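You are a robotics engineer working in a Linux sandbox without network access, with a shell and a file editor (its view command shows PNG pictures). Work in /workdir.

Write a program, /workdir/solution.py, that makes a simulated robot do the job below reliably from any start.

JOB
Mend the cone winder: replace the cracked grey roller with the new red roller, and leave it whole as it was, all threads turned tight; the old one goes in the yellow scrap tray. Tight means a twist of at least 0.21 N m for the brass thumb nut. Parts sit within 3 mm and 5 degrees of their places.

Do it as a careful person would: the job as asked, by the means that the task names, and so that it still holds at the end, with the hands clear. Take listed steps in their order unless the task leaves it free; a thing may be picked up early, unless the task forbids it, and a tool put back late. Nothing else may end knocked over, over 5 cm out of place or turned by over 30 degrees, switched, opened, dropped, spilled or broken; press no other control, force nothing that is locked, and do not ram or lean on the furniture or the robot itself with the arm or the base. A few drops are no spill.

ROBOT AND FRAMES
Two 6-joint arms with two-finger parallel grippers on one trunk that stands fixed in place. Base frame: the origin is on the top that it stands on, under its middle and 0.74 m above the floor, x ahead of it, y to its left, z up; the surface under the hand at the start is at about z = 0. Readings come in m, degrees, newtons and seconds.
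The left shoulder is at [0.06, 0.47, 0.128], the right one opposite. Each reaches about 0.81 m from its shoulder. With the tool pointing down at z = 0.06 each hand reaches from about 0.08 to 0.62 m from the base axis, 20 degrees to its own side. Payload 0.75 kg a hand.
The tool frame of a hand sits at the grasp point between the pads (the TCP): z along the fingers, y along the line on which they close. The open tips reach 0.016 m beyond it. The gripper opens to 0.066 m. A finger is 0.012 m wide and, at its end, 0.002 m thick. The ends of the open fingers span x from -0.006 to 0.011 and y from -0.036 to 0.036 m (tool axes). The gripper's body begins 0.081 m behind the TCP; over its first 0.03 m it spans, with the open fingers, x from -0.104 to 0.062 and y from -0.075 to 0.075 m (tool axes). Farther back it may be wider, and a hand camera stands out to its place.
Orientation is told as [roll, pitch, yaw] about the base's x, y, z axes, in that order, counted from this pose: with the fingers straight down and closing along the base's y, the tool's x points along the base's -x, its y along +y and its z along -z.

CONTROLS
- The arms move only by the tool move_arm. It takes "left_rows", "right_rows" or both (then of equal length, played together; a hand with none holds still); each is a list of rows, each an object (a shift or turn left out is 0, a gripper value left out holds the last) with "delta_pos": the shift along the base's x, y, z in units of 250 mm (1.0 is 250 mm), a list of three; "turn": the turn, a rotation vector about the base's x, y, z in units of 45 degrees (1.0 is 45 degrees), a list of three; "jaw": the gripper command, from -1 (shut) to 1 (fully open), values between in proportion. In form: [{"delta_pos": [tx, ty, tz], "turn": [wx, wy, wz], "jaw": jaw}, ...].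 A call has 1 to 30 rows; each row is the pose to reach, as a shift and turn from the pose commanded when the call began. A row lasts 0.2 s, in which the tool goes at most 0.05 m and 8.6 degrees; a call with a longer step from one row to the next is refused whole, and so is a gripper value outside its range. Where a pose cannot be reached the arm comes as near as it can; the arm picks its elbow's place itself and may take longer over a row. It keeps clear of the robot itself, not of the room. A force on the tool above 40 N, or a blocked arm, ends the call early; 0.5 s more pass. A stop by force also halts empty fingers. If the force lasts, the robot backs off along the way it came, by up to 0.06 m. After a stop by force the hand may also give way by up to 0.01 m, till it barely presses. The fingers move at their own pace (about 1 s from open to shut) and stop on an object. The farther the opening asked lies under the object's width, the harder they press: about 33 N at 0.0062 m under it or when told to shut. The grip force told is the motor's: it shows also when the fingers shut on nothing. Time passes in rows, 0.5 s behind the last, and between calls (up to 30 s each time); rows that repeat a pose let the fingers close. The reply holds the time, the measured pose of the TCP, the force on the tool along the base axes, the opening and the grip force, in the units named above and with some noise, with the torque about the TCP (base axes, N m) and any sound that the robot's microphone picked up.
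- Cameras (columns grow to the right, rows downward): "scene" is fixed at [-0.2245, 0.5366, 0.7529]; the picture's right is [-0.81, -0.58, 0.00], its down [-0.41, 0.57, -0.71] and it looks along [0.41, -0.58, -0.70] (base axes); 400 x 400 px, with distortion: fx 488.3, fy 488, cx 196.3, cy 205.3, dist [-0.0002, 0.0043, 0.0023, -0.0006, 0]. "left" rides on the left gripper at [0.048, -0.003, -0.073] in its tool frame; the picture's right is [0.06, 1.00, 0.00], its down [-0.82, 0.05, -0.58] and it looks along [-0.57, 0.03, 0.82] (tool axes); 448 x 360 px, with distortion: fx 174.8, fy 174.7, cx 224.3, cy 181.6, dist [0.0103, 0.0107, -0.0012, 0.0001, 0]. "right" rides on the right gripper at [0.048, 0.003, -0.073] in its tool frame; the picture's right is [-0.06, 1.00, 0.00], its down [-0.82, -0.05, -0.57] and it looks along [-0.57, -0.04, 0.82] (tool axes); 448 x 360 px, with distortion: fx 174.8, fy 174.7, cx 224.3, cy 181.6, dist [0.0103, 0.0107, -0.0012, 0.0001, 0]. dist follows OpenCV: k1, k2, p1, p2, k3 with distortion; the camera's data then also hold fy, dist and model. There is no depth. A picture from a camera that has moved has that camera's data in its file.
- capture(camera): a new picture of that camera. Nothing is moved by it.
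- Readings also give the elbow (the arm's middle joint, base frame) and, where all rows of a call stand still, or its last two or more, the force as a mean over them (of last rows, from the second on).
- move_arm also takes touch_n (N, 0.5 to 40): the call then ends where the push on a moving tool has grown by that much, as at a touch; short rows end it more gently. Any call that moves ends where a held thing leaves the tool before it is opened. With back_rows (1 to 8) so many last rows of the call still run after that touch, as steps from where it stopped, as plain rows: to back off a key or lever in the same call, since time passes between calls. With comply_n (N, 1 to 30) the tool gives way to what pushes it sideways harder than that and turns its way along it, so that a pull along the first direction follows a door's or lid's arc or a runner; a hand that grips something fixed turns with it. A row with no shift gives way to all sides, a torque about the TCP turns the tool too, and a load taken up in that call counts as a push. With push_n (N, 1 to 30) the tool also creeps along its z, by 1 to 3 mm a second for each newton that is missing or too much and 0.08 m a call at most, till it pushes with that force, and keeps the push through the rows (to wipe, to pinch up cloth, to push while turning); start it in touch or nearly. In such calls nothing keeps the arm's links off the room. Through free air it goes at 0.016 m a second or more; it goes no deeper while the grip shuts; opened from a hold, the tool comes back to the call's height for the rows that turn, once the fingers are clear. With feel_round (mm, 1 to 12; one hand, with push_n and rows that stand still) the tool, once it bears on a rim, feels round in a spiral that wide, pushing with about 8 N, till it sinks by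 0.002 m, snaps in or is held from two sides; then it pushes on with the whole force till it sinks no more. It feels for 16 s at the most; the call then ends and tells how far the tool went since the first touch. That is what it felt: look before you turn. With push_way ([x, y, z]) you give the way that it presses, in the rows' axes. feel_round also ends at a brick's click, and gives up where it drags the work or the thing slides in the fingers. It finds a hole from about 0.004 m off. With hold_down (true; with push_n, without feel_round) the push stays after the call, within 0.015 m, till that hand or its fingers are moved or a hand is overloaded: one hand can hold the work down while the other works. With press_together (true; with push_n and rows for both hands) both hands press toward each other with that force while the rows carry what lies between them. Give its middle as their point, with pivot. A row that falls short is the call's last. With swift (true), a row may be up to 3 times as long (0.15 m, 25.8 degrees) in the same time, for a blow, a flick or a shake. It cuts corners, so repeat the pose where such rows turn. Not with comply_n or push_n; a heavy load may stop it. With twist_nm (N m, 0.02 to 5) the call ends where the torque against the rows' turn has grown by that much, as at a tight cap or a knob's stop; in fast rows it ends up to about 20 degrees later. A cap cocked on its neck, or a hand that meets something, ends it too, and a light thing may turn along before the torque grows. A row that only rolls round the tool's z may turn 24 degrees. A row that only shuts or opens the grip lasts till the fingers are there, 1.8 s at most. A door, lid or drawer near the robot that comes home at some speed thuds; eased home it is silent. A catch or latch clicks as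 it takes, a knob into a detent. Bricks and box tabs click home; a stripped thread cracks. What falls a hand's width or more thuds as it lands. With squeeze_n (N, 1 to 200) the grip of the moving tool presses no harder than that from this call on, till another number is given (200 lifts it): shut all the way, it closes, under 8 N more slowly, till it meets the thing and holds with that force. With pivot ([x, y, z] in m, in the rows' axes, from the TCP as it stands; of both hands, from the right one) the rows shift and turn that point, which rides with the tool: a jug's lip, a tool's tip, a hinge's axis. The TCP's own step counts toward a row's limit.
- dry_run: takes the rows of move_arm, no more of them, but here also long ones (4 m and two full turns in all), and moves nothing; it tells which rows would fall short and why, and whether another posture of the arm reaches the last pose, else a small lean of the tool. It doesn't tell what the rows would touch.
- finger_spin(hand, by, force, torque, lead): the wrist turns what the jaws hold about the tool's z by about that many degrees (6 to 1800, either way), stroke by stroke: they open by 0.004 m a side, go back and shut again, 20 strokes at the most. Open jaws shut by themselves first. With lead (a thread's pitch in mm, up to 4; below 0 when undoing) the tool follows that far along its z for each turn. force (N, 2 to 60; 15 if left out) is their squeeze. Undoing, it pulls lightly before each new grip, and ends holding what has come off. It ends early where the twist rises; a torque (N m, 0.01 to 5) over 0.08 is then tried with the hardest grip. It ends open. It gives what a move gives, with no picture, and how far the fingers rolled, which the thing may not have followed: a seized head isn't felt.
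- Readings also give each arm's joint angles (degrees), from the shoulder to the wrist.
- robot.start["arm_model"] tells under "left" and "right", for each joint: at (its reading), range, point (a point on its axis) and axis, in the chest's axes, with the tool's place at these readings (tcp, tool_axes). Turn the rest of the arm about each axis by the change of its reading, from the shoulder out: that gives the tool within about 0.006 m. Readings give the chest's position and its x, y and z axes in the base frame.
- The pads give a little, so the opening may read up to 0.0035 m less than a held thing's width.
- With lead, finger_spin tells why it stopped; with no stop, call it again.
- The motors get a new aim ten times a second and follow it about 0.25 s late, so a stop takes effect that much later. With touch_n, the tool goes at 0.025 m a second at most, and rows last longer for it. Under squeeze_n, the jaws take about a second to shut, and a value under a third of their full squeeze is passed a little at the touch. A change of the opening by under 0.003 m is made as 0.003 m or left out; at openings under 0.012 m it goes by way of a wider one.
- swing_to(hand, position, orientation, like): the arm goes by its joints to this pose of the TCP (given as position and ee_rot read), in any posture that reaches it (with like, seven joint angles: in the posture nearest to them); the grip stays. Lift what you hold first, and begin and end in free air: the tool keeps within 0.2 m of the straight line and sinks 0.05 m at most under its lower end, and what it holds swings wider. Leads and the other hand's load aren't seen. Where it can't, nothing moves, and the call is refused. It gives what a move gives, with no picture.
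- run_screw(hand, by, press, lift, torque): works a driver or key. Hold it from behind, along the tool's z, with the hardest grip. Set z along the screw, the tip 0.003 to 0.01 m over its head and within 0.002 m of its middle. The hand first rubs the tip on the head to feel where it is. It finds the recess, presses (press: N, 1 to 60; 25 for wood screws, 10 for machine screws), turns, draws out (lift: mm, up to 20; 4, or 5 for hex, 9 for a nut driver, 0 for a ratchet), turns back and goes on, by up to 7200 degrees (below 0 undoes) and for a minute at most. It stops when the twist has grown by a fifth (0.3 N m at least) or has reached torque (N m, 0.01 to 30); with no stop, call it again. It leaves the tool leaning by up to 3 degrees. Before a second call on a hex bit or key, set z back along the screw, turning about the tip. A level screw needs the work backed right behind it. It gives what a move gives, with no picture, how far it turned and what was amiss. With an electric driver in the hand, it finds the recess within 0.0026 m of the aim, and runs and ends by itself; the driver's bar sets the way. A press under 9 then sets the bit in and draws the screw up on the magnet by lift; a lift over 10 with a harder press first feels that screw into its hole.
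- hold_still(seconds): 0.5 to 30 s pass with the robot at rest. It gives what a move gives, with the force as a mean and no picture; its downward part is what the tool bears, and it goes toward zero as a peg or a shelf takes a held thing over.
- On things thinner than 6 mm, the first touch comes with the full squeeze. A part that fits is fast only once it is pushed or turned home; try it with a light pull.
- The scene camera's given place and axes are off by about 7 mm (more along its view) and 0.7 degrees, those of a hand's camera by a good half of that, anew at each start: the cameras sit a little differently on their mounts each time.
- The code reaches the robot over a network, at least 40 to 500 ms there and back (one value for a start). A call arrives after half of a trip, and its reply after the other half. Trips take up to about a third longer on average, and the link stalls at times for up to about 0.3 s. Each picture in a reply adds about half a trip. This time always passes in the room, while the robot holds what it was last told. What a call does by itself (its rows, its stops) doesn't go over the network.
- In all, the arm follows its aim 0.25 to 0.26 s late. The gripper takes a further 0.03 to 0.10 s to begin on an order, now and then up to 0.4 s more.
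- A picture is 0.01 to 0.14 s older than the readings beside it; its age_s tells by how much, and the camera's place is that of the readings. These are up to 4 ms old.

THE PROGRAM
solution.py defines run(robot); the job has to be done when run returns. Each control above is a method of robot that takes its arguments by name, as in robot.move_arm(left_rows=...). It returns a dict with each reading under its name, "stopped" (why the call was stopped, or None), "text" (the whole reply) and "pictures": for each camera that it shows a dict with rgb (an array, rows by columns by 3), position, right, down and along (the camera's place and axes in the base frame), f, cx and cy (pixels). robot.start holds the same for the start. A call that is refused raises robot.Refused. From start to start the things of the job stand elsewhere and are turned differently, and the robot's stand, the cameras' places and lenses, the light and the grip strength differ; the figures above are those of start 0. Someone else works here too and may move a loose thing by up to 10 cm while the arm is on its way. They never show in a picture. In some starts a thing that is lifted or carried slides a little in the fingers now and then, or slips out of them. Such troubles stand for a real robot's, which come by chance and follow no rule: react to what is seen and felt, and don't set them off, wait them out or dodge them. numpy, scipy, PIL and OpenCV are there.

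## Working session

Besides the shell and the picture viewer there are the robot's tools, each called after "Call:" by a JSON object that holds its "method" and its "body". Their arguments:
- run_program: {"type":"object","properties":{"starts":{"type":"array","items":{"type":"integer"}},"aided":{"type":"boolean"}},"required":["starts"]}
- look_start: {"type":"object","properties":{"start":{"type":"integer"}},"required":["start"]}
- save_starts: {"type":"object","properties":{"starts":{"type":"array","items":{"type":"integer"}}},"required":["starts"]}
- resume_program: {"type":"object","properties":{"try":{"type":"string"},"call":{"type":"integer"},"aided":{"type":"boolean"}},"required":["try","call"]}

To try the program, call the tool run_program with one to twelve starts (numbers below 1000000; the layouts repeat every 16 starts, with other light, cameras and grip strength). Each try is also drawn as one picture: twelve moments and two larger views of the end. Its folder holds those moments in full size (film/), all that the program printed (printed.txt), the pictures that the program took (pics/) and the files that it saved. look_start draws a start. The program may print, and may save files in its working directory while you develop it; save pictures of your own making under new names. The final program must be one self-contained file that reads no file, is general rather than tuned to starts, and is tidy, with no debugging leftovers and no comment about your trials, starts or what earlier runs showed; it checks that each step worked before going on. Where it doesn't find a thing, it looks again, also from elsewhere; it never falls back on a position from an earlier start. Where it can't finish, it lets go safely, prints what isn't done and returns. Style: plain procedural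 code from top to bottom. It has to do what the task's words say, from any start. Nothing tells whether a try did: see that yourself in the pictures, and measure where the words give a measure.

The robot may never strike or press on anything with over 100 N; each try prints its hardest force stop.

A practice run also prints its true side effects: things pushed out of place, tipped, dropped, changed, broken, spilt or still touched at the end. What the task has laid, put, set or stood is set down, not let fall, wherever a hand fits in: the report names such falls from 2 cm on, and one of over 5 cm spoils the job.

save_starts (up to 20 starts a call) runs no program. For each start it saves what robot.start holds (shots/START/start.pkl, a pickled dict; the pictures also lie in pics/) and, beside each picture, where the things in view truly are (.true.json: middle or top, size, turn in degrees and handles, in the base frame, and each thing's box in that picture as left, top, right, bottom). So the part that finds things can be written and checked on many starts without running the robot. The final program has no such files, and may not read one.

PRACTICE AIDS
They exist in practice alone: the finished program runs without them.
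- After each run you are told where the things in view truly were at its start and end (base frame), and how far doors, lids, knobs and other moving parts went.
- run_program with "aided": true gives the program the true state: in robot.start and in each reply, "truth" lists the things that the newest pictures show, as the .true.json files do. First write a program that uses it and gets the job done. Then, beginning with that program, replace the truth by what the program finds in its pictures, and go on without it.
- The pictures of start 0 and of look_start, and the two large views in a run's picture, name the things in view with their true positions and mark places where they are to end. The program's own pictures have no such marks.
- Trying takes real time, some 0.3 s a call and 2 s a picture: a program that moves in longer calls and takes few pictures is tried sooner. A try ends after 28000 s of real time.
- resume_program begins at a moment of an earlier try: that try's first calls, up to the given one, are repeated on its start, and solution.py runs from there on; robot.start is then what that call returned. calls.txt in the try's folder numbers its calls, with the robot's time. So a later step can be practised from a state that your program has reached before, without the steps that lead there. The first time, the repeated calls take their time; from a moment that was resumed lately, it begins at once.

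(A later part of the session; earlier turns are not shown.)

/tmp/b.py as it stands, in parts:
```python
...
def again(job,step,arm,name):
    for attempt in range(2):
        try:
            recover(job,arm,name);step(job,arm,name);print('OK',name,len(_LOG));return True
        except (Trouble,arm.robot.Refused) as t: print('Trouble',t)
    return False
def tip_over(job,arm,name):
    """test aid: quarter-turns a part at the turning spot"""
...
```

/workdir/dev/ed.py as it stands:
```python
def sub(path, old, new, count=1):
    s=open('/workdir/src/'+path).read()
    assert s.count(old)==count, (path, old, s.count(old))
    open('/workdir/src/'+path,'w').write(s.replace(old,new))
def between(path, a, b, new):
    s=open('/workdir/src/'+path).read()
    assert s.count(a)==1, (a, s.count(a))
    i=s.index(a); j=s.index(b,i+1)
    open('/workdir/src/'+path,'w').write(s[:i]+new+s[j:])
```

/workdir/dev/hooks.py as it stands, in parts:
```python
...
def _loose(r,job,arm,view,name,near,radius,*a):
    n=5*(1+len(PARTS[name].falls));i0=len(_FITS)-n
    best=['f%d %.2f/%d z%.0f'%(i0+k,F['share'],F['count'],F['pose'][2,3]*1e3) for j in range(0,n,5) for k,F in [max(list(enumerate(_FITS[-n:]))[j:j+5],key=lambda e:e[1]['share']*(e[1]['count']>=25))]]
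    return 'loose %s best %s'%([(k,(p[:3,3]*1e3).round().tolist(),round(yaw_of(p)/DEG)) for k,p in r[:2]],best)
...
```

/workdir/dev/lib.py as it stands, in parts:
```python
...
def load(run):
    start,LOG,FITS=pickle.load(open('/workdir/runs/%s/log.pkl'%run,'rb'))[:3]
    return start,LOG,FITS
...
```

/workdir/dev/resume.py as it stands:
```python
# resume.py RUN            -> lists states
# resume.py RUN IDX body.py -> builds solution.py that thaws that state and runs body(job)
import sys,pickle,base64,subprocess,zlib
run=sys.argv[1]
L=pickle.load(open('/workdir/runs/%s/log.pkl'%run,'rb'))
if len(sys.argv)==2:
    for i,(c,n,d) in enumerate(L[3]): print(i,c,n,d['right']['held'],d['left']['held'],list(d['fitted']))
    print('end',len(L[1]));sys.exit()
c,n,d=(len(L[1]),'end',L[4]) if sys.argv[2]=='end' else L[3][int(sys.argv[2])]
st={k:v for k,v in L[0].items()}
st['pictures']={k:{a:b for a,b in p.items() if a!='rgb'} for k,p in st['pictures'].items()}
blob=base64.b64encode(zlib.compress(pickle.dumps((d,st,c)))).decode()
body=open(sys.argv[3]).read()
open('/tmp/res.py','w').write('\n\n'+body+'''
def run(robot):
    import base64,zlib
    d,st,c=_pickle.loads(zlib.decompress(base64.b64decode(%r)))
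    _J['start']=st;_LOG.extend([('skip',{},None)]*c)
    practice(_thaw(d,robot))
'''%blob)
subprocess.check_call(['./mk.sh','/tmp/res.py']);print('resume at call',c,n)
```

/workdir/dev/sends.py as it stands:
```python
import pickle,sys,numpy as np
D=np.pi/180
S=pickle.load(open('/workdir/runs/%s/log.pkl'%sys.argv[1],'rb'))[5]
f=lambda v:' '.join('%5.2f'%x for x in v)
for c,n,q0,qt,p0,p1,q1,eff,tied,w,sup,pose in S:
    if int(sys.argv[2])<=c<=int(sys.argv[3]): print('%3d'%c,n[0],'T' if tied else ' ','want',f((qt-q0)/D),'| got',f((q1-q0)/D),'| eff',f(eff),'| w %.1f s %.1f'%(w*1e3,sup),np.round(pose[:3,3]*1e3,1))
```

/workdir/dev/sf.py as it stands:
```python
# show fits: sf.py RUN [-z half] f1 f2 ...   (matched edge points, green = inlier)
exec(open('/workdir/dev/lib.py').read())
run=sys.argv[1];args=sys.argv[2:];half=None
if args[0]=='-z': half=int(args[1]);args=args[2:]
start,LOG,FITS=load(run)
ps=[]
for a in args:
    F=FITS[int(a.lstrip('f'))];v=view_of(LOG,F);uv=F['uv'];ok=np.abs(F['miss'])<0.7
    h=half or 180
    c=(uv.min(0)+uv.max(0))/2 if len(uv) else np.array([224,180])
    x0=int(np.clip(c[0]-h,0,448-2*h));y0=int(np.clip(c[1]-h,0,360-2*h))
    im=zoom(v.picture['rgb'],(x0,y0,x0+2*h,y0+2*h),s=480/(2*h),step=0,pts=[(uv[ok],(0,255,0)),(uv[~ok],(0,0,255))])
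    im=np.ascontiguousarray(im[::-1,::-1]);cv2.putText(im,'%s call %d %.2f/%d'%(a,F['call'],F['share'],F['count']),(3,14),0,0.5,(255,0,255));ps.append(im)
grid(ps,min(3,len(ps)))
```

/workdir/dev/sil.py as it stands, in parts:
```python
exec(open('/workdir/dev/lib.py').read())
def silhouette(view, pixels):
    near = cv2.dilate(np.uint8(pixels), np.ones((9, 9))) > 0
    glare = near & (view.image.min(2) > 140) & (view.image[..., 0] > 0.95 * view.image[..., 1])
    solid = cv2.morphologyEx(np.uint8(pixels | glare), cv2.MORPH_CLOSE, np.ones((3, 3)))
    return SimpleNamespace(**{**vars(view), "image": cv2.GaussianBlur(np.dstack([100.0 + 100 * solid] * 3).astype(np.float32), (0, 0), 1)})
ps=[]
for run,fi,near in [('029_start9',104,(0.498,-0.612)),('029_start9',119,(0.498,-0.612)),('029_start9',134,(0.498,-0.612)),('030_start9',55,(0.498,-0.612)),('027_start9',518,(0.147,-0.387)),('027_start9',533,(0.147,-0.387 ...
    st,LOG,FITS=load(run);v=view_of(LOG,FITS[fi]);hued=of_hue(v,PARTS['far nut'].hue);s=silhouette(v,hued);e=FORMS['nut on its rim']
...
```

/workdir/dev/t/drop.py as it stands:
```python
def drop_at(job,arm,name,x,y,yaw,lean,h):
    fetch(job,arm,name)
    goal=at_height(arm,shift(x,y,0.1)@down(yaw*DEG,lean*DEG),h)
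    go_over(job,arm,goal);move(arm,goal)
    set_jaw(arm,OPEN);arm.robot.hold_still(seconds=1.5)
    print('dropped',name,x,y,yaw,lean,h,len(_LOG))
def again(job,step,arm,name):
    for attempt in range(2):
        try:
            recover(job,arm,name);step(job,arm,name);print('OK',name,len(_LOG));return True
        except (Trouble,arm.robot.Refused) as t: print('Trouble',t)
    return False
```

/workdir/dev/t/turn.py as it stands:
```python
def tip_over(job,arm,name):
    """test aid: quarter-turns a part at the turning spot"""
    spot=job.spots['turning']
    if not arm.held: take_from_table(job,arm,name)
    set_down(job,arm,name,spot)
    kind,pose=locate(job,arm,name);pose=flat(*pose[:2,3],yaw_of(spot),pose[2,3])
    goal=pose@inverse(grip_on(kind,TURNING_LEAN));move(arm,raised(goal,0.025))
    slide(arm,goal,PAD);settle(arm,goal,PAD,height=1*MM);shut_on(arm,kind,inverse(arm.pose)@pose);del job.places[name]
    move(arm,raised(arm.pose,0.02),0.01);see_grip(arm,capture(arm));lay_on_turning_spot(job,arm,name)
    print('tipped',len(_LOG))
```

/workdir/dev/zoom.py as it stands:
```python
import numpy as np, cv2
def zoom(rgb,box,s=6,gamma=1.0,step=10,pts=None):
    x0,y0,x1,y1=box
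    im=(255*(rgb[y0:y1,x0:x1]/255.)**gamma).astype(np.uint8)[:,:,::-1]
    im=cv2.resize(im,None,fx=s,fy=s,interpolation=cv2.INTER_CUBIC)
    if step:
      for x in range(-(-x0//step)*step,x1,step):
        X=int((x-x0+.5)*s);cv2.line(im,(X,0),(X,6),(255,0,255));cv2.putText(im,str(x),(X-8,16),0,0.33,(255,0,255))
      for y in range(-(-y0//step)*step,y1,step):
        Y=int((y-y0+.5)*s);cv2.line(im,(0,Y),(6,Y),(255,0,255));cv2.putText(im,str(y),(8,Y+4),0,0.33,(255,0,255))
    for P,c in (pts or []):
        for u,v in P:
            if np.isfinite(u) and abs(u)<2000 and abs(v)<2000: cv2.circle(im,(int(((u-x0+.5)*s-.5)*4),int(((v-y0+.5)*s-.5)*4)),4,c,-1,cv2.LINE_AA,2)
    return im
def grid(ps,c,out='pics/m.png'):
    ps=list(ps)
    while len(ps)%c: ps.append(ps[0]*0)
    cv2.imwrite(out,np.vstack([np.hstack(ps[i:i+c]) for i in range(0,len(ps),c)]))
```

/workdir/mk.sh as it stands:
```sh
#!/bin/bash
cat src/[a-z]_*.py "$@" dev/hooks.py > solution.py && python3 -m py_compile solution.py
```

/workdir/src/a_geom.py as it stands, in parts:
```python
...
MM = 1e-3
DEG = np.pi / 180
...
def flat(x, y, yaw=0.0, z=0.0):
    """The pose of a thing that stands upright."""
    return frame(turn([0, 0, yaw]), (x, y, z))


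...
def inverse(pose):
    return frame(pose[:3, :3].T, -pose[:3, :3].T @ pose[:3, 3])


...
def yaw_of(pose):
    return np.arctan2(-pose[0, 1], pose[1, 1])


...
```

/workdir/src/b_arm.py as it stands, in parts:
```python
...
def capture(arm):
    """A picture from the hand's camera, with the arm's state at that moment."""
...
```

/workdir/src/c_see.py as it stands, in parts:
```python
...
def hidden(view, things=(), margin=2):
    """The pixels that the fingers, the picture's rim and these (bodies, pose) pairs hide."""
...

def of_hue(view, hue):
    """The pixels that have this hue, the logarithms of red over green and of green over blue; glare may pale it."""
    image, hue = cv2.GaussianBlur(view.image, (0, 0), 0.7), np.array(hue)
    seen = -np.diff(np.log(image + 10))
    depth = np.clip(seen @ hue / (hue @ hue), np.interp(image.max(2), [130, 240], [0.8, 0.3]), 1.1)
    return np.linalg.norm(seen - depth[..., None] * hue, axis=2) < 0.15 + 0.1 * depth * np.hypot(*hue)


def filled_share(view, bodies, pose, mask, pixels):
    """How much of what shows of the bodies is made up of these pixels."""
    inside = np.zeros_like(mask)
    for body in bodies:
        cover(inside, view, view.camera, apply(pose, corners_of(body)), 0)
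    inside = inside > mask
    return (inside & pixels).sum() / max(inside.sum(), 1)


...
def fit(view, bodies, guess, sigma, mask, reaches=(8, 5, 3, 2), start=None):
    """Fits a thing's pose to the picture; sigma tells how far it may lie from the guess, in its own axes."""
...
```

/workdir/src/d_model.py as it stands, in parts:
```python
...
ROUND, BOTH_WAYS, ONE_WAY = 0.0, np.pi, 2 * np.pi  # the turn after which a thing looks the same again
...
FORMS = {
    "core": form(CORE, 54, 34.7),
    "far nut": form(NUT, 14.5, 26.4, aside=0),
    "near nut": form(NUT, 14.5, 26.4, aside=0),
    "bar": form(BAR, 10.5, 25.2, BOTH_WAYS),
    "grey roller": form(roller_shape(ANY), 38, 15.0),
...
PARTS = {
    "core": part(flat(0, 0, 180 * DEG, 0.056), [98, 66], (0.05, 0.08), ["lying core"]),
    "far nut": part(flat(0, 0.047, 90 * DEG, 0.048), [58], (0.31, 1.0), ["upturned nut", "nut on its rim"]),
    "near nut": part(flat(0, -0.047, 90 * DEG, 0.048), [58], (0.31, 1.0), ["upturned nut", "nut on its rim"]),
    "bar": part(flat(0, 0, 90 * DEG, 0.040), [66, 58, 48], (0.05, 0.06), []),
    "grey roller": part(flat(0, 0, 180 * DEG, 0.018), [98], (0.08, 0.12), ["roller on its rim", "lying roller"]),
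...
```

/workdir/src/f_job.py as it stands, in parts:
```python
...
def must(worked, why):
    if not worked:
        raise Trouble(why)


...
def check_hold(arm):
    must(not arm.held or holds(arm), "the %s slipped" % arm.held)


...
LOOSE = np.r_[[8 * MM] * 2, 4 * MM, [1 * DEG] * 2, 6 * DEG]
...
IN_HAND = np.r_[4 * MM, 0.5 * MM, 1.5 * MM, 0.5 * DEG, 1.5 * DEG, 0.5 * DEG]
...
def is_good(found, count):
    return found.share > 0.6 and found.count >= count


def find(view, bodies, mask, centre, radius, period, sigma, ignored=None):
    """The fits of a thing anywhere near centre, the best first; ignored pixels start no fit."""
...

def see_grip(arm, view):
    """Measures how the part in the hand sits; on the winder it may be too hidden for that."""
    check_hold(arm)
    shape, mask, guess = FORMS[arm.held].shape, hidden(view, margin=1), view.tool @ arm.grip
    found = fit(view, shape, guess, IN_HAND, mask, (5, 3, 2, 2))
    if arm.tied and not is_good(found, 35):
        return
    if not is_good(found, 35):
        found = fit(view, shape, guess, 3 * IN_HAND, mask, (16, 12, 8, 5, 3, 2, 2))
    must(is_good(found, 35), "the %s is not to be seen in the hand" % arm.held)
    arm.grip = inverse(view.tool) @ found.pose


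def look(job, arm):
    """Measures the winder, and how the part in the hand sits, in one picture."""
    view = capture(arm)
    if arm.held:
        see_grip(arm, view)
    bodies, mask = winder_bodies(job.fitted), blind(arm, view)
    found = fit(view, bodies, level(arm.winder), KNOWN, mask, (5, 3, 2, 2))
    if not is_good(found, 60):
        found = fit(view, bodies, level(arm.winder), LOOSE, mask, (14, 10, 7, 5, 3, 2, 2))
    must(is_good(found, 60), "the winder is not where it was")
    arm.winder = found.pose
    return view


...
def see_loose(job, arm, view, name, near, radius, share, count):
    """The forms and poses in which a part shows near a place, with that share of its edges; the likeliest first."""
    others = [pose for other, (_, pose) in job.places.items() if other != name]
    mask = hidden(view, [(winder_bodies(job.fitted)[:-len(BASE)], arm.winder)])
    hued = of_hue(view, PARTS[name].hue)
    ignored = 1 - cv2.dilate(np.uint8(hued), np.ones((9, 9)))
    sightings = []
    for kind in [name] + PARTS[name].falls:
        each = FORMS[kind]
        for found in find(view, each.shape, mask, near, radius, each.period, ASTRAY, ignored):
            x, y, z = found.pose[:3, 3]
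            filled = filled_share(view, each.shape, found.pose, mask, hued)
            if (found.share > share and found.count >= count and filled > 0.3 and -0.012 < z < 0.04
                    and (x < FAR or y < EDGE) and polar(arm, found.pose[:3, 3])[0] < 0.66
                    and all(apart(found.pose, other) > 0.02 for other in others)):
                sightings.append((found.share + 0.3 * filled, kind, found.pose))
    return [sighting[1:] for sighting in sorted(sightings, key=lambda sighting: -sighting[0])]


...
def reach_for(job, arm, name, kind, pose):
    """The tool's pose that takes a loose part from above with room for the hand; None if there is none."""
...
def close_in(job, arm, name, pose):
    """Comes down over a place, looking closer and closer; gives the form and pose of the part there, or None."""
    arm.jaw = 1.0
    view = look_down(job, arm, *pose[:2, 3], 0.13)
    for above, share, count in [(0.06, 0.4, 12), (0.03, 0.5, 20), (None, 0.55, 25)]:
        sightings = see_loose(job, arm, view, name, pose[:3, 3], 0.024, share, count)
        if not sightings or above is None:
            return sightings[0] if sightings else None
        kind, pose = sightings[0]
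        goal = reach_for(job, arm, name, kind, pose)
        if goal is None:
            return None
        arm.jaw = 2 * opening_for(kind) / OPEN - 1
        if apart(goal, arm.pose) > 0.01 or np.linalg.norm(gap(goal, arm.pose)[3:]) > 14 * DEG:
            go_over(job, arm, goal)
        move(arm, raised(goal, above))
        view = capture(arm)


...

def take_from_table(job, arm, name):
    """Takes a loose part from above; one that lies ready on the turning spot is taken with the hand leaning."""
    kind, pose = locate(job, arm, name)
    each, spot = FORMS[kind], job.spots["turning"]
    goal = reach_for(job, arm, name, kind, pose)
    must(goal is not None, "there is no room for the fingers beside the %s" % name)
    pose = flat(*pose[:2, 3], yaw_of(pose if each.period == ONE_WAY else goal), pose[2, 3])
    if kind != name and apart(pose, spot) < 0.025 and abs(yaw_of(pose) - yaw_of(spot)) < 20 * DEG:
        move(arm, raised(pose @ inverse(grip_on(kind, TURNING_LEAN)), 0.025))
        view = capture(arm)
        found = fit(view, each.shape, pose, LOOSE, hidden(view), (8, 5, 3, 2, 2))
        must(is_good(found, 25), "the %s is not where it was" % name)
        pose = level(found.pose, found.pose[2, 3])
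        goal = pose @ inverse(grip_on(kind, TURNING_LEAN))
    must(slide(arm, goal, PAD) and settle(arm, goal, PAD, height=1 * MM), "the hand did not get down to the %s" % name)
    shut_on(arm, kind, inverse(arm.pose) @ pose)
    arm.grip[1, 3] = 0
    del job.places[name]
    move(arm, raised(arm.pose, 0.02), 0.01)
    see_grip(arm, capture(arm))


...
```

View /workdir/pics/m.png

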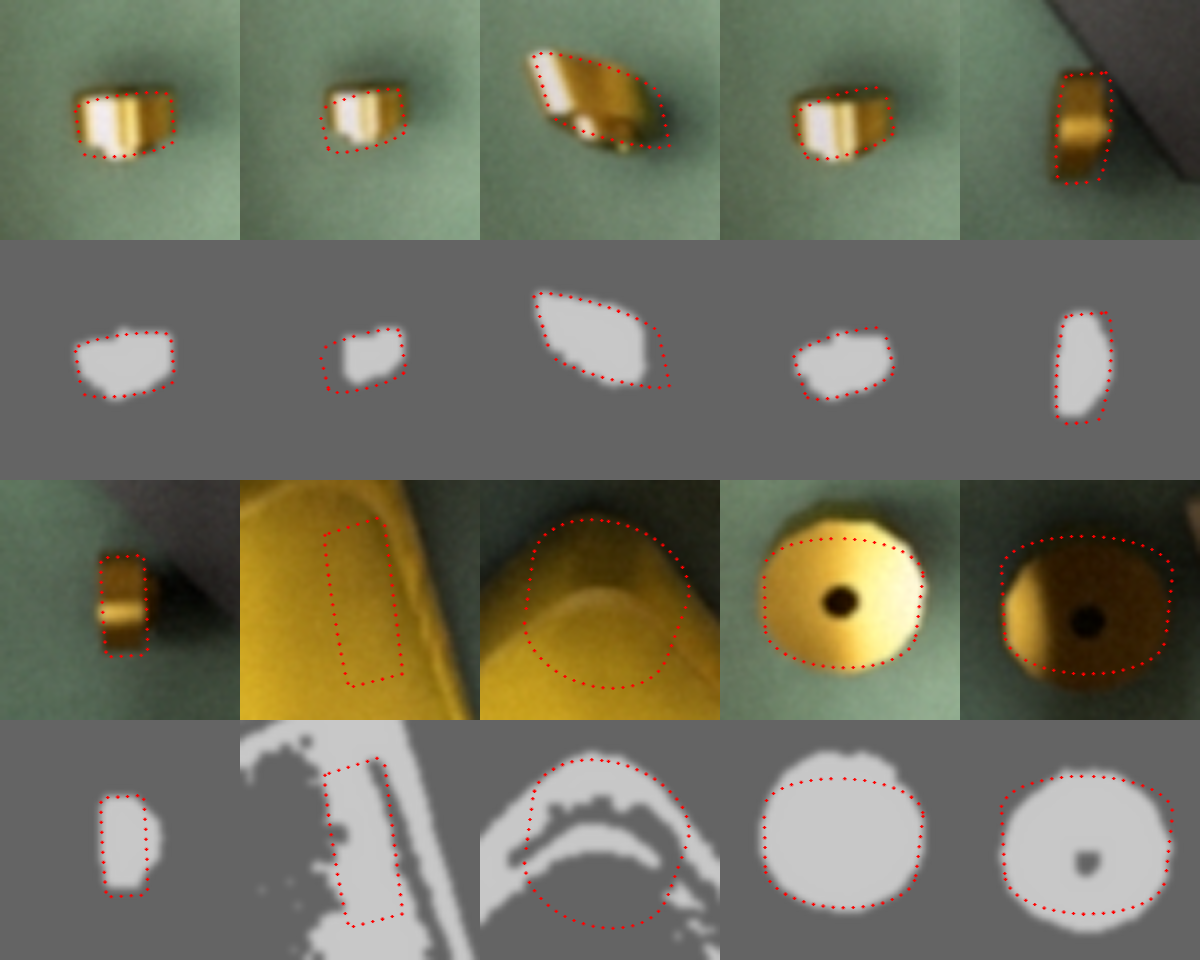

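```bash
cd /workdir && python3 - <<'E'
s=open('dev/sil.py').read()
i=s.index('def silhouette');j=s.index('ps=[]')
s=s[:i]+'''def silhouette(view, pixels):
    hues = -np.diff(np.log(cv2.GaussianBlur(view.image, (0, 0), 0.5) + 10))
    table = np.median(hues[(hues[..., 0] < -0.05) & (hues[..., 1] > 0)], axis=0)
    off = np.interp(np.linalg.norm(hues - table, axis=2), [0.12, 0.24], [100, 200])
    off = cv2.morphologyEx(off, cv2.MORPH_CLOSE, np.ones((3, 3)))
    return SimpleNamespace(**{**vars(view), "image": cv2.GaussianBlur(np.float32(np.dstack([off] * 3)), (0, 0), 0.7)})
'''+s[j:]
open('dev/sil.py','w').write(s)
E
python3 dev/sil.py
```

```text
029_start9 104 0.77/24 [ 495.8 -622.3    3. ] 88 0.50
029_start9 119 0.77/20 [ 496.1 -622.9    3. ] 89 0.35
029_start9 134 0.76/29 [ 493.1 -619.8    3. ] 95 0.51
030_start9 55 0.84/26 [ 495.8 -622.4    2.7] 89 0.43
027_start9 518 0.68/21 [ 149.6 -386.2    3.2] -1 0.67
027_start9 533 0.55/16 [ 150.  -387.5    1.5] 1 0.71
030_start9 116 0.38/15 [113.5 175.5  -0.9] 24 0.00
030_start9 130 0.23/16 [106.8 163.7   2.9] 135 0.00
029_start9 87 0.22/11 [ 493.8 -617.2    3.4] 171 0.80
027_start9 235 0.31/16 [ 205.4 -270.5    3.8] 84 0.74
```

View /workdir/pics/m.png

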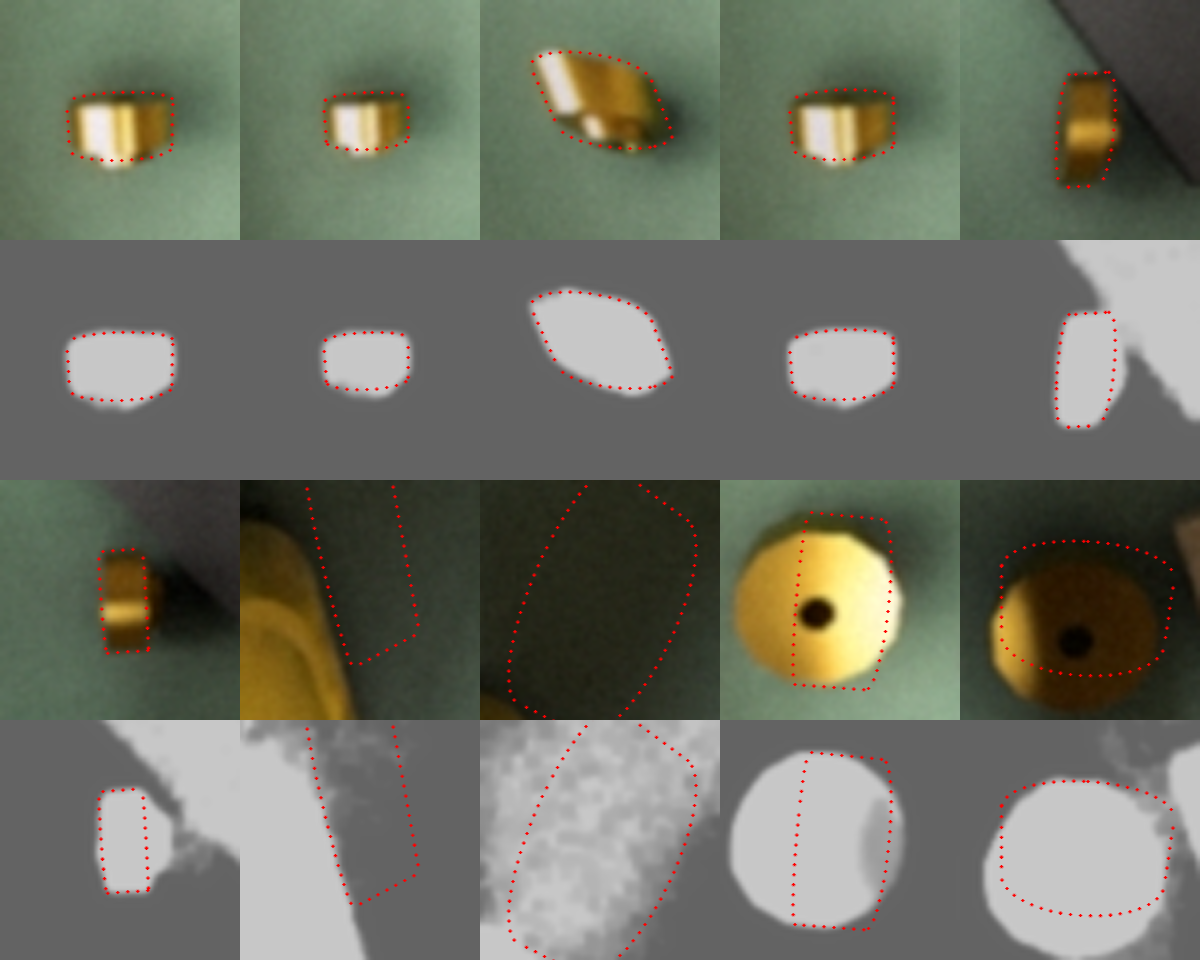

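```bash
cd /workdir && python3 - <<'E'
import sys;sys.path.insert(0,'dev')
from ed import *
F='f_job.py'
between('c_see.py','def of_hue','def filled_share','''def hues_of(view):
    """Each pixel's hue: the logarithms of red over green and of green over blue."""
    return -np.diff(np.log(cv2.GaussianBlur(view.image, (0, 0), 0.6) + 10))


def of_hue(view, hue):
    """The pixels that have this hue, or one that glare has paled."""
    hues, hue = hues_of(view), np.array(hue)
    depth = np.clip(hues @ hue / (hue @ hue), np.interp(view.image.max(2), [130, 240], [0.8, 0.3]), 1.1)
    return np.linalg.norm(hues - depth[..., None] * hue, axis=2) < 0.15 + 0.1 * depth * np.hypot(*hue)


def silhouette(view):
    """The view with all that isn't green table made plain light, which hides glints and shadows."""
    hues = hues_of(view)
    table = np.median(hues[(hues[..., 0] < -0.05) & (hues[..., 1] > 0)], axis=0)
    light = np.interp(np.linalg.norm(hues - table, axis=2), [0.13, 0.27], [100, 200])
    light = cv2.GaussianBlur(cv2.morphologyEx(np.float32(light), cv2.MORPH_CLOSE, np.ones((3, 3))), (0, 0), 0.7)
    return SimpleNamespace(**{**vars(view), "image": np.dstack([light] * 3)})


''')
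sub(F,'''    for kind in [name] + PARTS[name].falls:
        each = FORMS[kind]
        for found in find(view, each''','''    for kind, seen in [(name, view), *product(PARTS[name].falls, (view, silhouette(view)))]:
        each = FORMS[kind]
        for found in find(seen, each''')
sub(F,'filled > 0.3 and','filled > 0.25 and')
sub(F,'[(0.06, 0.4, 12), (0.03, 0.5, 20), (None, 0.55, 25)]','[(0.06, 0.5, 15), (0.03, 0.55, 22), (None, 0.6, 25)]')
sub(F,'''        found = fit(view, each.shape, pose, LOOSE, hidden(view), (8, 5, 3, 2, 2))
        must(is_good(found, 25), "the %s is not where it was" % name)
''','''        found = refind(view, kind, pose)
        must(is_good(found, 25), "the %s is not where it was" % name)
''')
sub(F,'''def take_from_table(job''','''def refind(view, kind, pose):
    """The better fit of a form on the table near this pose, by its edges or by its silhouette."""
    fits = [fit(seen, FORMS[kind].shape, pose, LOOSE, hidden(view), (8, 5, 3, 2, 2)) for seen in (view, silhouette(view))]
    return max(fits, key=lambda found: found.share)


def take_from_table(job''')
sub(F,'''    fits = [fit(seen, FORMS[kind].shape, pose, LOOSE, hidden(view), (8, 5, 3, 2, 2)) for seen in (view, silhouette(view))]
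''','''    shape, mask = FORMS[kind].shape, hidden(view)
    fits = [fit(seen, shape, pose, LOOSE, mask, (8, 5, 3, 2, 2)) for seen in (view, silhouette(view))]
''')
sub(F,'''        view = capture(arm)
        found = refind(view, kind, pose)''','''        found = refind(capture(arm), kind, pose)''')
sub(F,'''    view = capture(arm)
    found = fit(view, FORMS[kind].shape, pose, LOOSE, hidden(view), (8, 5, 3, 2, 2))
''','''    found = refind(capture(arm), kind, pose)
''')
sub(F,'''    each, spot = FORMS[kind], job.spots["turning"]
    goal = reach_for(job, arm, name, kind, pose)''','''    spot, goal = job.spots["turning"], reach_for(job, arm, name, kind, pose)''')
sub(F,'yaw_of(pose if each.period == ONE_WAY else goal)','yaw_of(pose if FORMS[kind].period == ONE_WAY else goal)')
between(F,'def see_grip','def look(job','''def see_grip(arm, view):
    """Measures how the part in the hand sits; on the winder, or fallen over, it may be too hidden for that."""
    check_hold(arm)
    shape, mask, guess = FORMS[arm.held].shape, hidden(view, margin=1), view.tool @ arm.grip
    found = fit(view, shape, guess, IN_HAND, mask, (5, 3, 2, 2))
    if not is_good(found, 35) and not arm.tied:
        found = fit(view, shape, guess, 3 * IN_HAND, mask, (16, 12, 8, 5, 3, 2, 2))
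    if is_good(found, 35):
        arm.grip = inverse(view.tool) @ found.pose
    else:
        must(arm.tied or arm.held not in PARTS, "the %s is not to be seen in the hand" % arm.held)


''')
s=open('dev/hooks.py').read()
s=s.replace("n=5*(1+len(PARTS[name].falls))","n=5*(1+2*len(PARTS[name].falls))")
open('dev/hooks.py','w').write(s)
E
python3 dev/resume.py 029_start9 8 /tmp/b.py
```

```text
resume at call 315 recover
```

Call:
{"method": "resume_program", "body": {"try": "029_start9", "call": 315}}

```text
start 9: the program ran to its end; ended at 670 s after 34 calls; force stops 0; side effects: none; picture: runs/031_start9/film.png
truly, at the start (base frame, m): blue winder base middle [0.188, 0.035, 0.052], turned -85.0 degrees; crank wheel middle [0.184, 0.08, 0.043], turned -85.0 degrees; new red roller middle [0.108, -0.241, 0.03], turned -69.0 degrees; bridge bar middle [0.19, 0.008, 0.044], turned -85.0 degrees; cream winding core middle [0.19, 0.008, 0.099], turned -85.0 degrees; brass thumb nut middle [0.144, 0.004, 0.055], turned -85.0 degrees; brass thumb nut middle [0.237, 0.012, 0.055], turned -85.0 degrees; cracked grey roller middle [0.19, 0.008, 0.042], turned -85.0 degrees; scrap top [0.141, 0.266, 0.004], turned -65.0 degrees; cone winder leaflet middle [0.43, -0.029, 0.133], turned -104.0 degrees; yellow scrap tray middle [0.141, 0.266, 0.013], turned -65.0 degrees; spares board middle [0.108, -0.241, 0.003], turned -69.0 degrees; blue towel middle [0.29, 0.566, 0.026], its own corners [[0.234, 0.48, 0.009], [0.267, 0.535, 0.001], [0.325, 0.65, 0.001], [0.23, 0.53, 0.014]], 16% lying open
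truly, at the end (base frame, m): blue winder base middle [0.188, 0.034, 0.052], turned -86.0 degrees; crank wheel middle [0.185, 0.079, 0.043], turned -86.0 degrees; new red roller middle [0.108, -0.241, 0.03], turned -69.0 degrees; bridge bar middle [0.19, 0.007, 0.044], turned -86.0 degrees; cream winding core middle [0.38, -0.552, 0.043], turned -89.0 degrees; brass thumb nut middle [0.143, 0.003, 0.055], turned -86.0 degrees; brass thumb nut middle [0.491, -0.608, 0.013], turned -178.0 degrees; cracked grey roller middle [0.19, 0.007, 0.042], turned -86.0 degrees; scrap top [0.141, 0.266, 0.004], turned -65.0 degrees; yellow scrap tray middle [0.141, 0.266, 0.013], turned -65.0 degrees; blue towel middle [0.29, 0.566, 0.026], its own corners [[0.234, 0.48, 0.009], [0.267, 0.535, 0.001], [0.325, 0.65, 0.001], [0.23, 0.53, 0.014]], 16% lying open; cone winder leaflet middle [0.43, -0.029, 0.133], turned -104.0 degrees
 332   XX take_from_table: the hand did not get down to the far nut
Trouble the hand did not get down to the far nut
 349   XX take_from_table: the hand did not get down to the far nut
Trouble the hand did not get down to the far nut
False
cpu 2.1 calls 349 pics 8
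```

```bash
cd /workdir && cut -c1-220 runs/031_start9/trace.txt | grep -v "close_in\|locate \|  take_from"; python3 dev/sends.py 031_start9 326 332;  python3 dev/sf.py 031_start9 -z 40 f70 f75 f76
```

```text
 315 recover ['far nut']
 315 park ['far nut']
 318     loose [('nut on its rim', [496.0, -623.0, 4.0], 89)] best ['f0 0.24/14 z6', 'f5 0.26/15 z8', 'f10 0.22/13 z8', 'f15 0.38/12 z5', 'f20 0.75/24 z4']
 321     loose [('nut on its rim', [495.0, -622.0, -1.0], 90), ('nut on its rim', [495.0, -622.0, -2.0], 91)] best ['f25 0.30/19 z-9', 'f30 0.29/18 z-9', 'f35 0.23/15 z2', 'f40 0.63/24 z-2', 'f45 0.79/31 z-1']
 324     loose [('nut on its rim', [495.0, -622.0, -2.0], 91), ('nut on its rim', [495.0, -622.0, -3.0], 91)] best ['f50 0.37/28 z-12', 'f55 0.37/28 z-9', 'f60 0.27/22 z2', 'f66 0.69/34 z-3', 'f70 0.94/46 z-2']
 332   slide False [0.0 0.2 -3.1 | 0.3 0.3 0.3] w 42.7 F [ 3  3 10] b 4.3 Tz -0.32
 332   XX take_from_table: the hand did not get down to the far nut
 332 recover ['far nut']
 332 park ['far nut']
 335     loose [('nut on its rim', [495.0, -622.0, 1.0], 89)] best ['f77 0.33/17 z-13', 'f82 0.37/18 z-11', 'f87 0.25/13 z-2', 'f92 0.32/9 z-15', 'f97 0.87/27 z1']
 338     loose [('nut on its rim', [495.0, -622.0, -1.0], 90), ('nut on its rim', [495.0, -622.0, -3.0], 90)] best ['f102 0.37/23 z-12', 'f107 0.37/23 z-9', 'f112 0.23/15 z1', 'f117 0.74/29 z-3', 'f122 0.82/32 z-1']
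 341     loose [('nut on its rim', [495.0, -622.0, -1.0], 91)] best ['f127 0.37/27 z-13', 'f132 0.38/28 z-11', 'f137 0.26/21 z2', 'f142 0.56/27 z-4', 'f147 0.90/44 z-1']
 349   slide False [0.3 -0.4 -3.4 | -0.0 0.1 0.2] w 43.4 F [-19   3  11] b 8.0 Tz 0.17
 349   XX take_from_table: the hand did not get down to the far nut
326 r   want 16.83  0.65 10.89 -46.89 -4.42 41.19 | got 16.79  0.67 10.97 -46.40 -4.57 40.90 | eff  0.36  3.01  1.34 -0.11  0.39 -0.07 | w 42.3 s 0.5 [ 494.2 -613.5   43. ]
328 r   want -0.17  0.99  0.09 -0.94 -0.62  1.30 | got -0.31  0.61  0.48 -0.85 -0.98  0.90 | eff -0.23  2.67  2.24 -0.13 -0.46 -0.06 | w 42.3 s 0.6 [ 493.9 -616.4   36.9]
329 r   want  0.14  1.08 -0.17 -0.48 -0.27  1.18 | got -0.03  1.27 -0.11 -0.45 -0.14  1.22 | eff -0.12  2.87 -1.95 -0.06 -0.45 -0.02 | w 42.3 s 0.1 [ 493.4 -617.4   28.3]
330 r   want  0.16  0.74  0.20 -0.53 -0.92  0.97 | got  0.17  0.72  0.04 -0.49 -0.69  0.83 | eff -0.02  2.66  0.80 -0.07 -0.49 -0.06 | w 42.3 s 0.0 [ 495.1 -616.3   22.8]
331 r   want -0.00  0.72  0.33 -0.42 -0.81  0.89 | got  0.02  0.86  0.42 -0.59 -0.84  1.25 | eff -0.15  2.98  1.73 -0.07 -0.43 -0.03 | w 42.3 s 0.4 [ 494.4 -616.2   14.6]
332 r   want -0.02  0.68  0.06 -0.28 -0.62  0.50 | got  0.05  0.33  0.11 -0.45 -0.33  0.85 | eff -0.98  4.70  2.92 -0.11 -0.53  0.01 | w 42.7 s 4.3 [ 494.8 -616.3   12.1]
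```

View /workdir/pics/m.png

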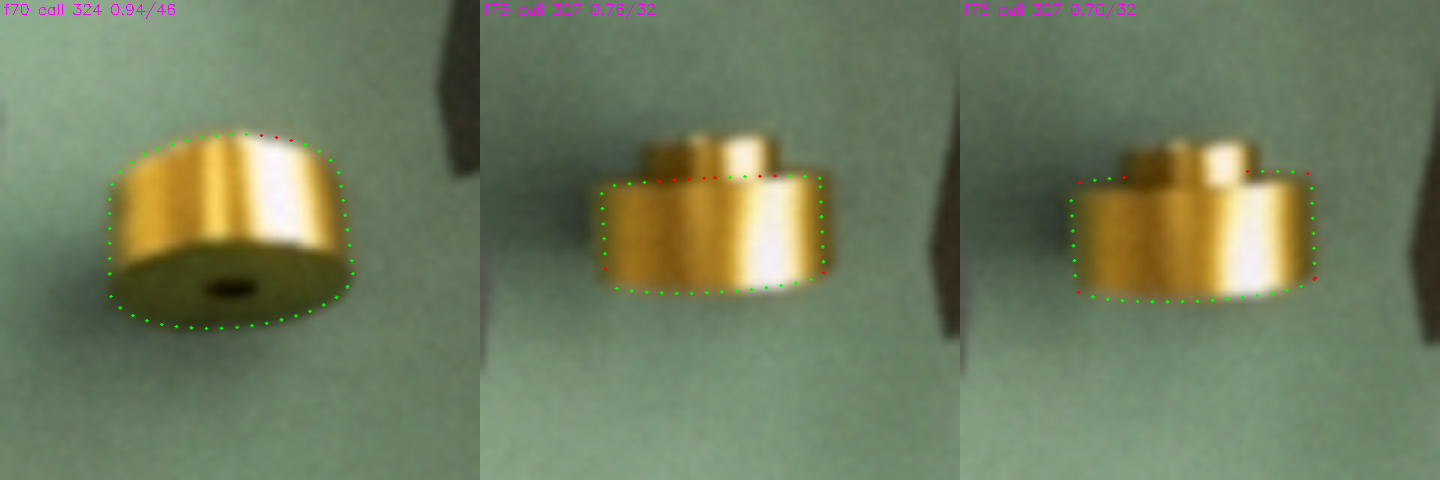

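```bash
cd /workdir && python3 - <<'E'
import sys;sys.path.insert(0,'dev')
from ed import *
F='f_job.py'
sub(F,'fit(seen, shape, pose, LOOSE, mask','fit(seen, shape, pose, RESTING, mask')
sub(F,'''KNOWN = ''','''RESTING = np.r_[[8 * MM] * 2, 0.8 * MM, [1 * DEG] * 2, 6 * DEG]
KNOWN = ''')
E
python3 dev/resume.py 029_start9 8 /tmp/b.py
```

```text
resume at call 315 recoverTraceback (most recent call last):
  File "<stdin>", line 5, in <module>
  File "/workdir/dev/ed.py", line 3, in sub
    assert s.count(old)==count, (path, old, s.count(old))
           ^^^^^^^^^^^^^^^^^^^
AssertionError: ('f_job.py', 'KNOWN = ', 2)
```

Call:
{"method": "resume_program", "body": {"try": "029_start9", "call": 315}}

```text
start 9: the program ran to its end; ended at 635 s after 12 calls; force stops 0; side effects: none; picture: runs/032_start9/film.png
truly, at the start (base frame, m): blue winder base middle [0.188, 0.035, 0.052], turned -85.0 degrees; crank wheel middle [0.184, 0.08, 0.043], turned -85.0 degrees; new red roller middle [0.108, -0.241, 0.03], turned -69.0 degrees; bridge bar middle [0.19, 0.008, 0.044], turned -85.0 degrees; cream winding core middle [0.19, 0.008, 0.099], turned -85.0 degrees; brass thumb nut middle [0.144, 0.004, 0.055], turned -85.0 degrees; brass thumb nut middle [0.237, 0.012, 0.055], turned -85.0 degrees; cracked grey roller middle [0.19, 0.008, 0.042], turned -85.0 degrees; scrap top [0.141, 0.266, 0.004], turned -65.0 degrees; cone winder leaflet middle [0.43, -0.029, 0.133], turned -104.0 degrees; yellow scrap tray middle [0.141, 0.266, 0.013], turned -65.0 degrees; spares board middle [0.108, -0.241, 0.003], turned -69.0 degrees; blue towel middle [0.29, 0.566, 0.026], its own corners [[0.234, 0.48, 0.009], [0.267, 0.535, 0.001], [0.325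, 0.65, 0.001], [0.23, 0.53, 0.014]], 16% lying open
truly, at the end (base frame, m): blue winder base middle [0.188, 0.034, 0.052], turned -86.0 degrees; crank wheel middle [0.185, 0.079, 0.043], turned -86.0 degrees; new red roller middle [0.108, -0.241, 0.03], turned -69.0 degrees; bridge bar middle [0.19, 0.007, 0.044], turned -86.0 degrees; cream winding core middle [0.38, -0.552, 0.043], turned -89.0 degrees; brass thumb nut middle [0.143, 0.003, 0.055], turned -86.0 degrees; brass thumb nut middle [0.491, -0.608, 0.013], turned -178.0 degrees; cracked grey roller middle [0.19, 0.007, 0.042], turned -86.0 degrees; scrap top [0.141, 0.266, 0.004], turned -65.0 degrees; yellow scrap tray middle [0.141, 0.266, 0.013], turned -65.0 degrees; blue towel middle [0.29, 0.566, 0.026], its own corners [[0.234, 0.48, 0.009], [0.267, 0.535, 0.001], [0.325, 0.65, 0.001], [0.23, 0.53, 0.014]], 16% lying open; cone winder leaflet middle [0.43, -0.029, 0.133], turned -104.0 degrees
EXC NameError("name 'RESTING' is not defined") [('run', 1746), ('run', 1646), ('practice', 1640), ('again', 1625), ('park', 1494), ('fetch', 1489), ('take_from_table', 1237), ('refind', 1225)]
cpu 1.1 calls 327 pics 4
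```

```bash
cd /workdir && cut -c1-130 runs/032_start9/trace.txt | grep -v "close_in\|locate \|  take_from\|settle\|carried\|set_down"
```

```text
 315 recover ['far nut']
 315 park ['far nut']
 318     loose [('nut on its rim', [496.0, -623.0, 4.0], 89)] best ['f0 0.24/14 z6', 'f5 0.26/15 z8', 'f10 0.22/13 z8', 'f15 0.38/
 321     loose [('nut on its rim', [495.0, -622.0, -1.0], 90), ('nut on its rim', [495.0, -622.0, -4.0], 91)] best ['f25 0.28/18 z
 324     loose [('nut on its rim', [495.0, -622.0, -1.0], 91), ('nut on its rim', [495.0, -622.0, -3.0], 91)] best ['f50 0.36/27 z
```

```bash
cd /workdir && python3 - <<'E'
import sys;sys.path.insert(0,'dev')
from ed import *
F='f_job.py'
sub(F,'''\nKNOWN = ''','''\nRESTING = np.r_[[8 * MM] * 2, 0.8 * MM, [1 * DEG] * 2, 6 * DEG]\nKNOWN = ''')
E
cat > dev/names.py <<'E'
# undefined / unused global names in the sources
import ast,glob,builtins,symtable
src=''.join(open(f).read() for f in sorted(glob.glob('/workdir/src/[a-z]_*.py')))
top=symtable.symtable(src,'s','exec');defined={s.get_name() for s in top.get_symbols() if s.is_assigned() or s.is_imported()}
used=set()
def walk(t):
    for s in t.get_symbols():
        if s.is_referenced() and (s.is_global() or t is top): used.add(s.get_name())
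        if t is not top and t.get_type()=='function' and s.is_local() and not s.is_referenced() and s.get_name() not in('_','.0') and not any(s.get_name() in c.get_frees() for c in t.get_children() if c.get_type()=='function'): print('unused local',t.get_name(),s.get_name())
    for c in t.get_children(): walk(c)
walk(top)
print('undefined',used-defined-set(dir(builtins)),'unused',defined-used-{'run'},'long',[i+1 for i,l in enumerate(src.split('\n')) if len(l)>120])
E
python3 dev/names.py; python3 dev/resume.py 029_start9 8 /tmp/b.py
```

```text
unused local rows_for origin
unused local send offset
unused local segments kinds
unused local search score
unused local cone x
unused local cone y
unused local cone angle
unused local placed pose
unused local placed reach
unused local section side
unused local section z
unused local section thick
unused local misses y
unused local go_over job
unused local find sigma
unused local seat_offset mask
unused local refind pose
unused local refind shape
unused local refind mask
unused local prepare name
unused local lambda name
undefined set() unused {'ALL_ROUND'} long []
resume at call 315 recover
```

Call:
{"method": "resume_program", "body": {"try": "029_start9", "call": 315}}

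```text
start 9: the program ran to its end; ended at 703 s after 54 calls; force stops 0; side effects: none; picture: runs/033_start9/film.png
truly, at the start (base frame, m): blue winder base middle [0.188, 0.035, 0.052], turned -85.0 degrees; crank wheel middle [0.184, 0.08, 0.043], turned -85.0 degrees; new red roller middle [0.108, -0.241, 0.03], turned -69.0 degrees; bridge bar middle [0.19, 0.008, 0.044], turned -85.0 degrees; cream winding core middle [0.19, 0.008, 0.099], turned -85.0 degrees; brass thumb nut middle [0.144, 0.004, 0.055], turned -85.0 degrees; brass thumb nut middle [0.237, 0.012, 0.055], turned -85.0 degrees; cracked grey roller middle [0.19, 0.008, 0.042], turned -85.0 degrees; scrap top [0.141, 0.266, 0.004], turned -65.0 degrees; cone winder leaflet middle [0.43, -0.029, 0.133], turned -104.0 degrees; yellow scrap tray middle [0.141, 0.266, 0.013], turned -65.0 degrees; spares board middle [0.108, -0.241, 0.003], turned -69.0 degrees; blue towel middle [0.29, 0.566, 0.026], its own corners [[0.234, 0.48, 0.009], [0.267, 0.535, 0.001], [0.325, 0.65, 0.001], [0.23, 0.53, 0.014]], 16% lying open
truly, at the end (base frame, m): blue winder base middle [0.188, 0.034, 0.052], turned -86.0 degrees; crank wheel middle [0.185, 0.079, 0.043], turned -86.0 degrees; new red roller middle [0.108, -0.241, 0.03], turned -69.0 degrees; bridge bar middle [0.19, 0.007, 0.044], turned -86.0 degrees; cream winding core middle [0.38, -0.552, 0.043], turned -89.0 degrees; brass thumb nut middle [0.143, 0.003, 0.055], turned -86.0 degrees; brass thumb nut middle [0.281, -0.454, 0.008], turned -112.0 degrees; cracked grey roller middle [0.19, 0.007, 0.042], turned -86.0 degrees; scrap top [0.141, 0.266, 0.004], turned -65.0 degrees; yellow scrap tray middle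 [0.141, 0.266, 0.013], turned -65.0 degrees; spares board middle [0.108, -0.241, 0.003], turned -69.0 degrees; blue towel middle [0.29, 0.566, 0.026], its own corners [[0.234, 0.48, 0.009], [0.267, 0.535, 0.001], [0.325, 0.65, 0.001], [0.23, 0.53, 0.014]], 16% lying open; cone winder leaflet middle [0.43, -0.029, 0.133], turned -104.0 degrees
 334   !! move_arm t=649.4 stopped=stopped in row 6 (right hand): the held thing left the tool; the commanded pose is now the measured one stopped in 
 334   XX take_from_table: the nut on its rim slipped
Trouble the nut on its rim slipped
OK far nut 369
True
cpu 2.2 calls 369 pics 10
```

```bash
cd /workdir && cut -c1-130 runs/033_start9/trace.txt | grep -v "close_in\|locate \|  take_from\|settle\|carried\|set_down"
```

```text
 315 recover ['far nut']
 315 park ['far nut']
 318     loose [('nut on its rim', [496.0, -623.0, 7.0], 88)] best ['f0 0.22/13 z10', 'f5 0.22/13 z9', 'f10 0.24/14 z9', 'f15 0.35
 321     loose [('nut on its rim', [495.0, -622.0, 0.0], 90), ('nut on its rim', [495.0, -622.0, -2.0], 91)] best ['f25 0.31/20 z-
 324     loose [('nut on its rim', [495.0, -621.0, -2.0], 91), ('nut on its rim', [495.0, -621.0, -4.0], 91)] best ['f50 0.35/26 z
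 331   slide True [-0.2 0.5 -0.4 | -0.3 0.6 0.3] w 42.3 F [9 1 2] b 0.0 Tz -0.13
 334   !! move_arm t=649.4 stopped=stopped in row 6 (right hand): the held thing left the tool; the commanded pose is now the meas
 334   XX take_from_table: the nut on its rim slipped
 334 recover ['far nut']
 335 park ['far nut']
 338     loose [('far nut', [493.0, -604.0, -5.0], 0), ('upturned nut', [493.0, -604.0, -2.0], 0)] best ['f77 0.80/40 z-5', 'f82 0
 341     loose [('far nut', [493.0, -604.0, -4.0], 1), ('nut on its rim', [492.0, -601.0, -11.0], 175)] best ['f102 0.77/53 z-4', 
 344     loose [('far nut', [493.0, -605.0, -2.0], 0), ('upturned nut', [493.0, -605.0, 1.0], 0)] best ['f127 0.88/71 z-2', 'f132 
 349   slide True [1.4 0.3 1.7 | -0.1 -0.2 -0.1] w 42.3 F [4 0 6] b 0.0 Tz 0.01
 358  took far nut f152 1.00/71 grip [1.1 -0.3 0.5 | -0.0 -0.2 -0.0] w 25.2
 366   slide False [0.0 0.4 -10.3 | 0.2 0.4 0.1] w 25.2 F [-14  -3   9] b 11.1 Tz -0.02
 369  stands f155 0.41/32 [-0.5 -1.0 -0.1 | 0.5 -0.1 0.2]
```

```bash
cd /workdir && sed -i '/^ALL_ROUND/d' src/f_job.py && python3 - <<'E'
exec(open('/workdir/dev/lib.py').read())
st,LOG,F=load('033_start9')
for c in range(330,336):
    n,k,r=LOG[c-1]
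    if n=='move_arm': print(c,len(k['right_rows']),r['right_position'],r['right_contact_force'],r['right_gripper_width'],r['right_grasp_force'],r['clock'])
print([(i,F[i]['share'],F[i]['count'],F[i]['pose'][:3,3]*1e3) for i in (75,76)])
E
sed -i 's/if t is not top and t.get_type/if 0 and t.get_type/' dev/names.py
```

```text
330 6 [0.4841, -0.6076, 0.0175] [3.4, 1.2, 5.6] 0.0423 0.0 641.2
331 6 [0.4842, -0.608, 0.0164] [8.8, 1.1, 1.5] 0.0423 0.0 643.1
332 5 [0.4841, -0.6076, 0.0162] [5.5, -1.2, -1.9] 0.0423 0.0 644.8
333 1 [0.483, -0.6076, 0.0166] [5.0, 0.0, 0.3] 0.0252 22.5 646.5
334 6 [0.4842, -0.606, 0.0378] [-5.4, 0.3, -0.2] 0.0 22.2 649.4
335 1 [0.4842, -0.606, 0.0378] [-0.7, 0.8, 0.1] 0.042 0.0 650.9
[(75, 0.5217391304347826, 24, array([ 496.44, -621.07,   -1.9 ])), (76, 0.6739130434782609, 31, array([ 494.93, -621.11,   -1.43]))]
```

```bash
cd /workdir && cat dev/t/drop.py dev/t/turn.py > /tmp/b.py; cat >> /tmp/b.py <<'E'
def practice(job):
    arm=job.right
    tip_over(job,arm,'far nut')
    print(again(job,park,arm,'far nut'))
    tip_over(job,arm,'red roller')
    job.spots['red roller']=flat(0.21,-0.33,90*DEG)
    print(again(job,park,arm,'red roller'))
E
python3 dev/resume.py 024_start11 | sed -n 10,13p;  python3 dev/resume.py 024_start11 11 /tmp/b.py
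```

```text
9 265 draw_off far nut None ['far nut', 'near nut', 'bar', 'grey roller']
10 270 set_down far nut None ['near nut', 'bar', 'grey roller']
11 281 park None None ['near nut', 'bar', 'grey roller']
12 281 unscrew None None ['near nut', 'bar', 'grey roller']
resume at call 281 park
```

Call:
{"method": "resume_program", "body": {"try": "024_start11", "call": 281}}

```text
start 11: the program ran to its end; ended at 1201 s after 312 calls; force stops 0; side effects: none; picture: runs/034_start11/film.png
truly, at the start (base frame, m): blue winder base middle [0.169, -0.015, 0.052], turned -73.0 degrees; crank wheel middle [0.156, 0.028, 0.043], turned -73.0 degrees; new red roller middle [0.159, -0.259, 0.03], turned -74.0 degrees; bridge bar middle [0.177, -0.041, 0.044], turned -73.0 degrees; cream winding core middle [0.177, -0.041, 0.099], turned -73.0 degrees; brass thumb nut middle [0.132, -0.055, 0.055], turned -73.0 degrees; brass thumb nut middle [0.222, -0.028, 0.055], turned -73.0 degrees; cracked grey roller middle [0.177, -0.041, 0.042], turned -73.0 degrees; scrap top [0.201, 0.265, 0.004], turned -85.0 degrees; cone winder leaflet middle [0.434, -0.015, 0.133], turned -88.0 degrees; spares board middle [0.159, -0.259, 0.003], turned -74.0 degrees; yellow scrap tray middle [0.201, 0.265, 0.013], turned -85.0 degrees
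truly, at the end (base frame, m): blue winder base middle [0.169, -0.015, 0.052], turned -73.0 degrees; crank wheel middle [0.156, 0.028, 0.043], turned -73.0 degrees; new red roller middle [0.489, -0.644, 0.019], turned 0.0 degrees; bridge bar middle [0.177, -0.042, 0.044], turned -73.0 degrees; cream winding core middle [0.381, -0.57, 0.043], turned -89.0 degrees; brass thumb nut middle [0.132, -0.055, 0.055], turned -73.0 degrees; brass thumb nut middle [0.285, -0.467, 0.008], turned -113.0 degrees; cracked grey roller middle [0.177, -0.042, 0.042], turned -73.0 degrees; scrap top [0.201, 0.265, 0.004], turned -85.0 degrees; yellow scrap tray middle [0.201, 0.265, 0.013], turned -85.0 degrees; cone winder leaflet middle [0.434, -0.015, 0.133], turned -88.0 degrees; spares board middle [0.159, -0.259, 0.003], turned -74.0 degrees; blue towel middle [0.29, 0.566, 0.026], its own corners [[0.234, 0.48, 0.009], [0.267, 0.535, 0.001], [0.325, 0.65, 0.001], [0.23, 0.53, 0.014]], 16% lying open
tipped 339
OK far nut 467
True
tipped 528
 558    XX locate: the red roller is not to be seen within reach
Trouble the red roller is not to be seen within reach
 593    XX locate: the red roller is not to be seen within reach
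Trouble the red roller is not to be seen within reach
False
cpu 34.0 calls 593 pics 68
```

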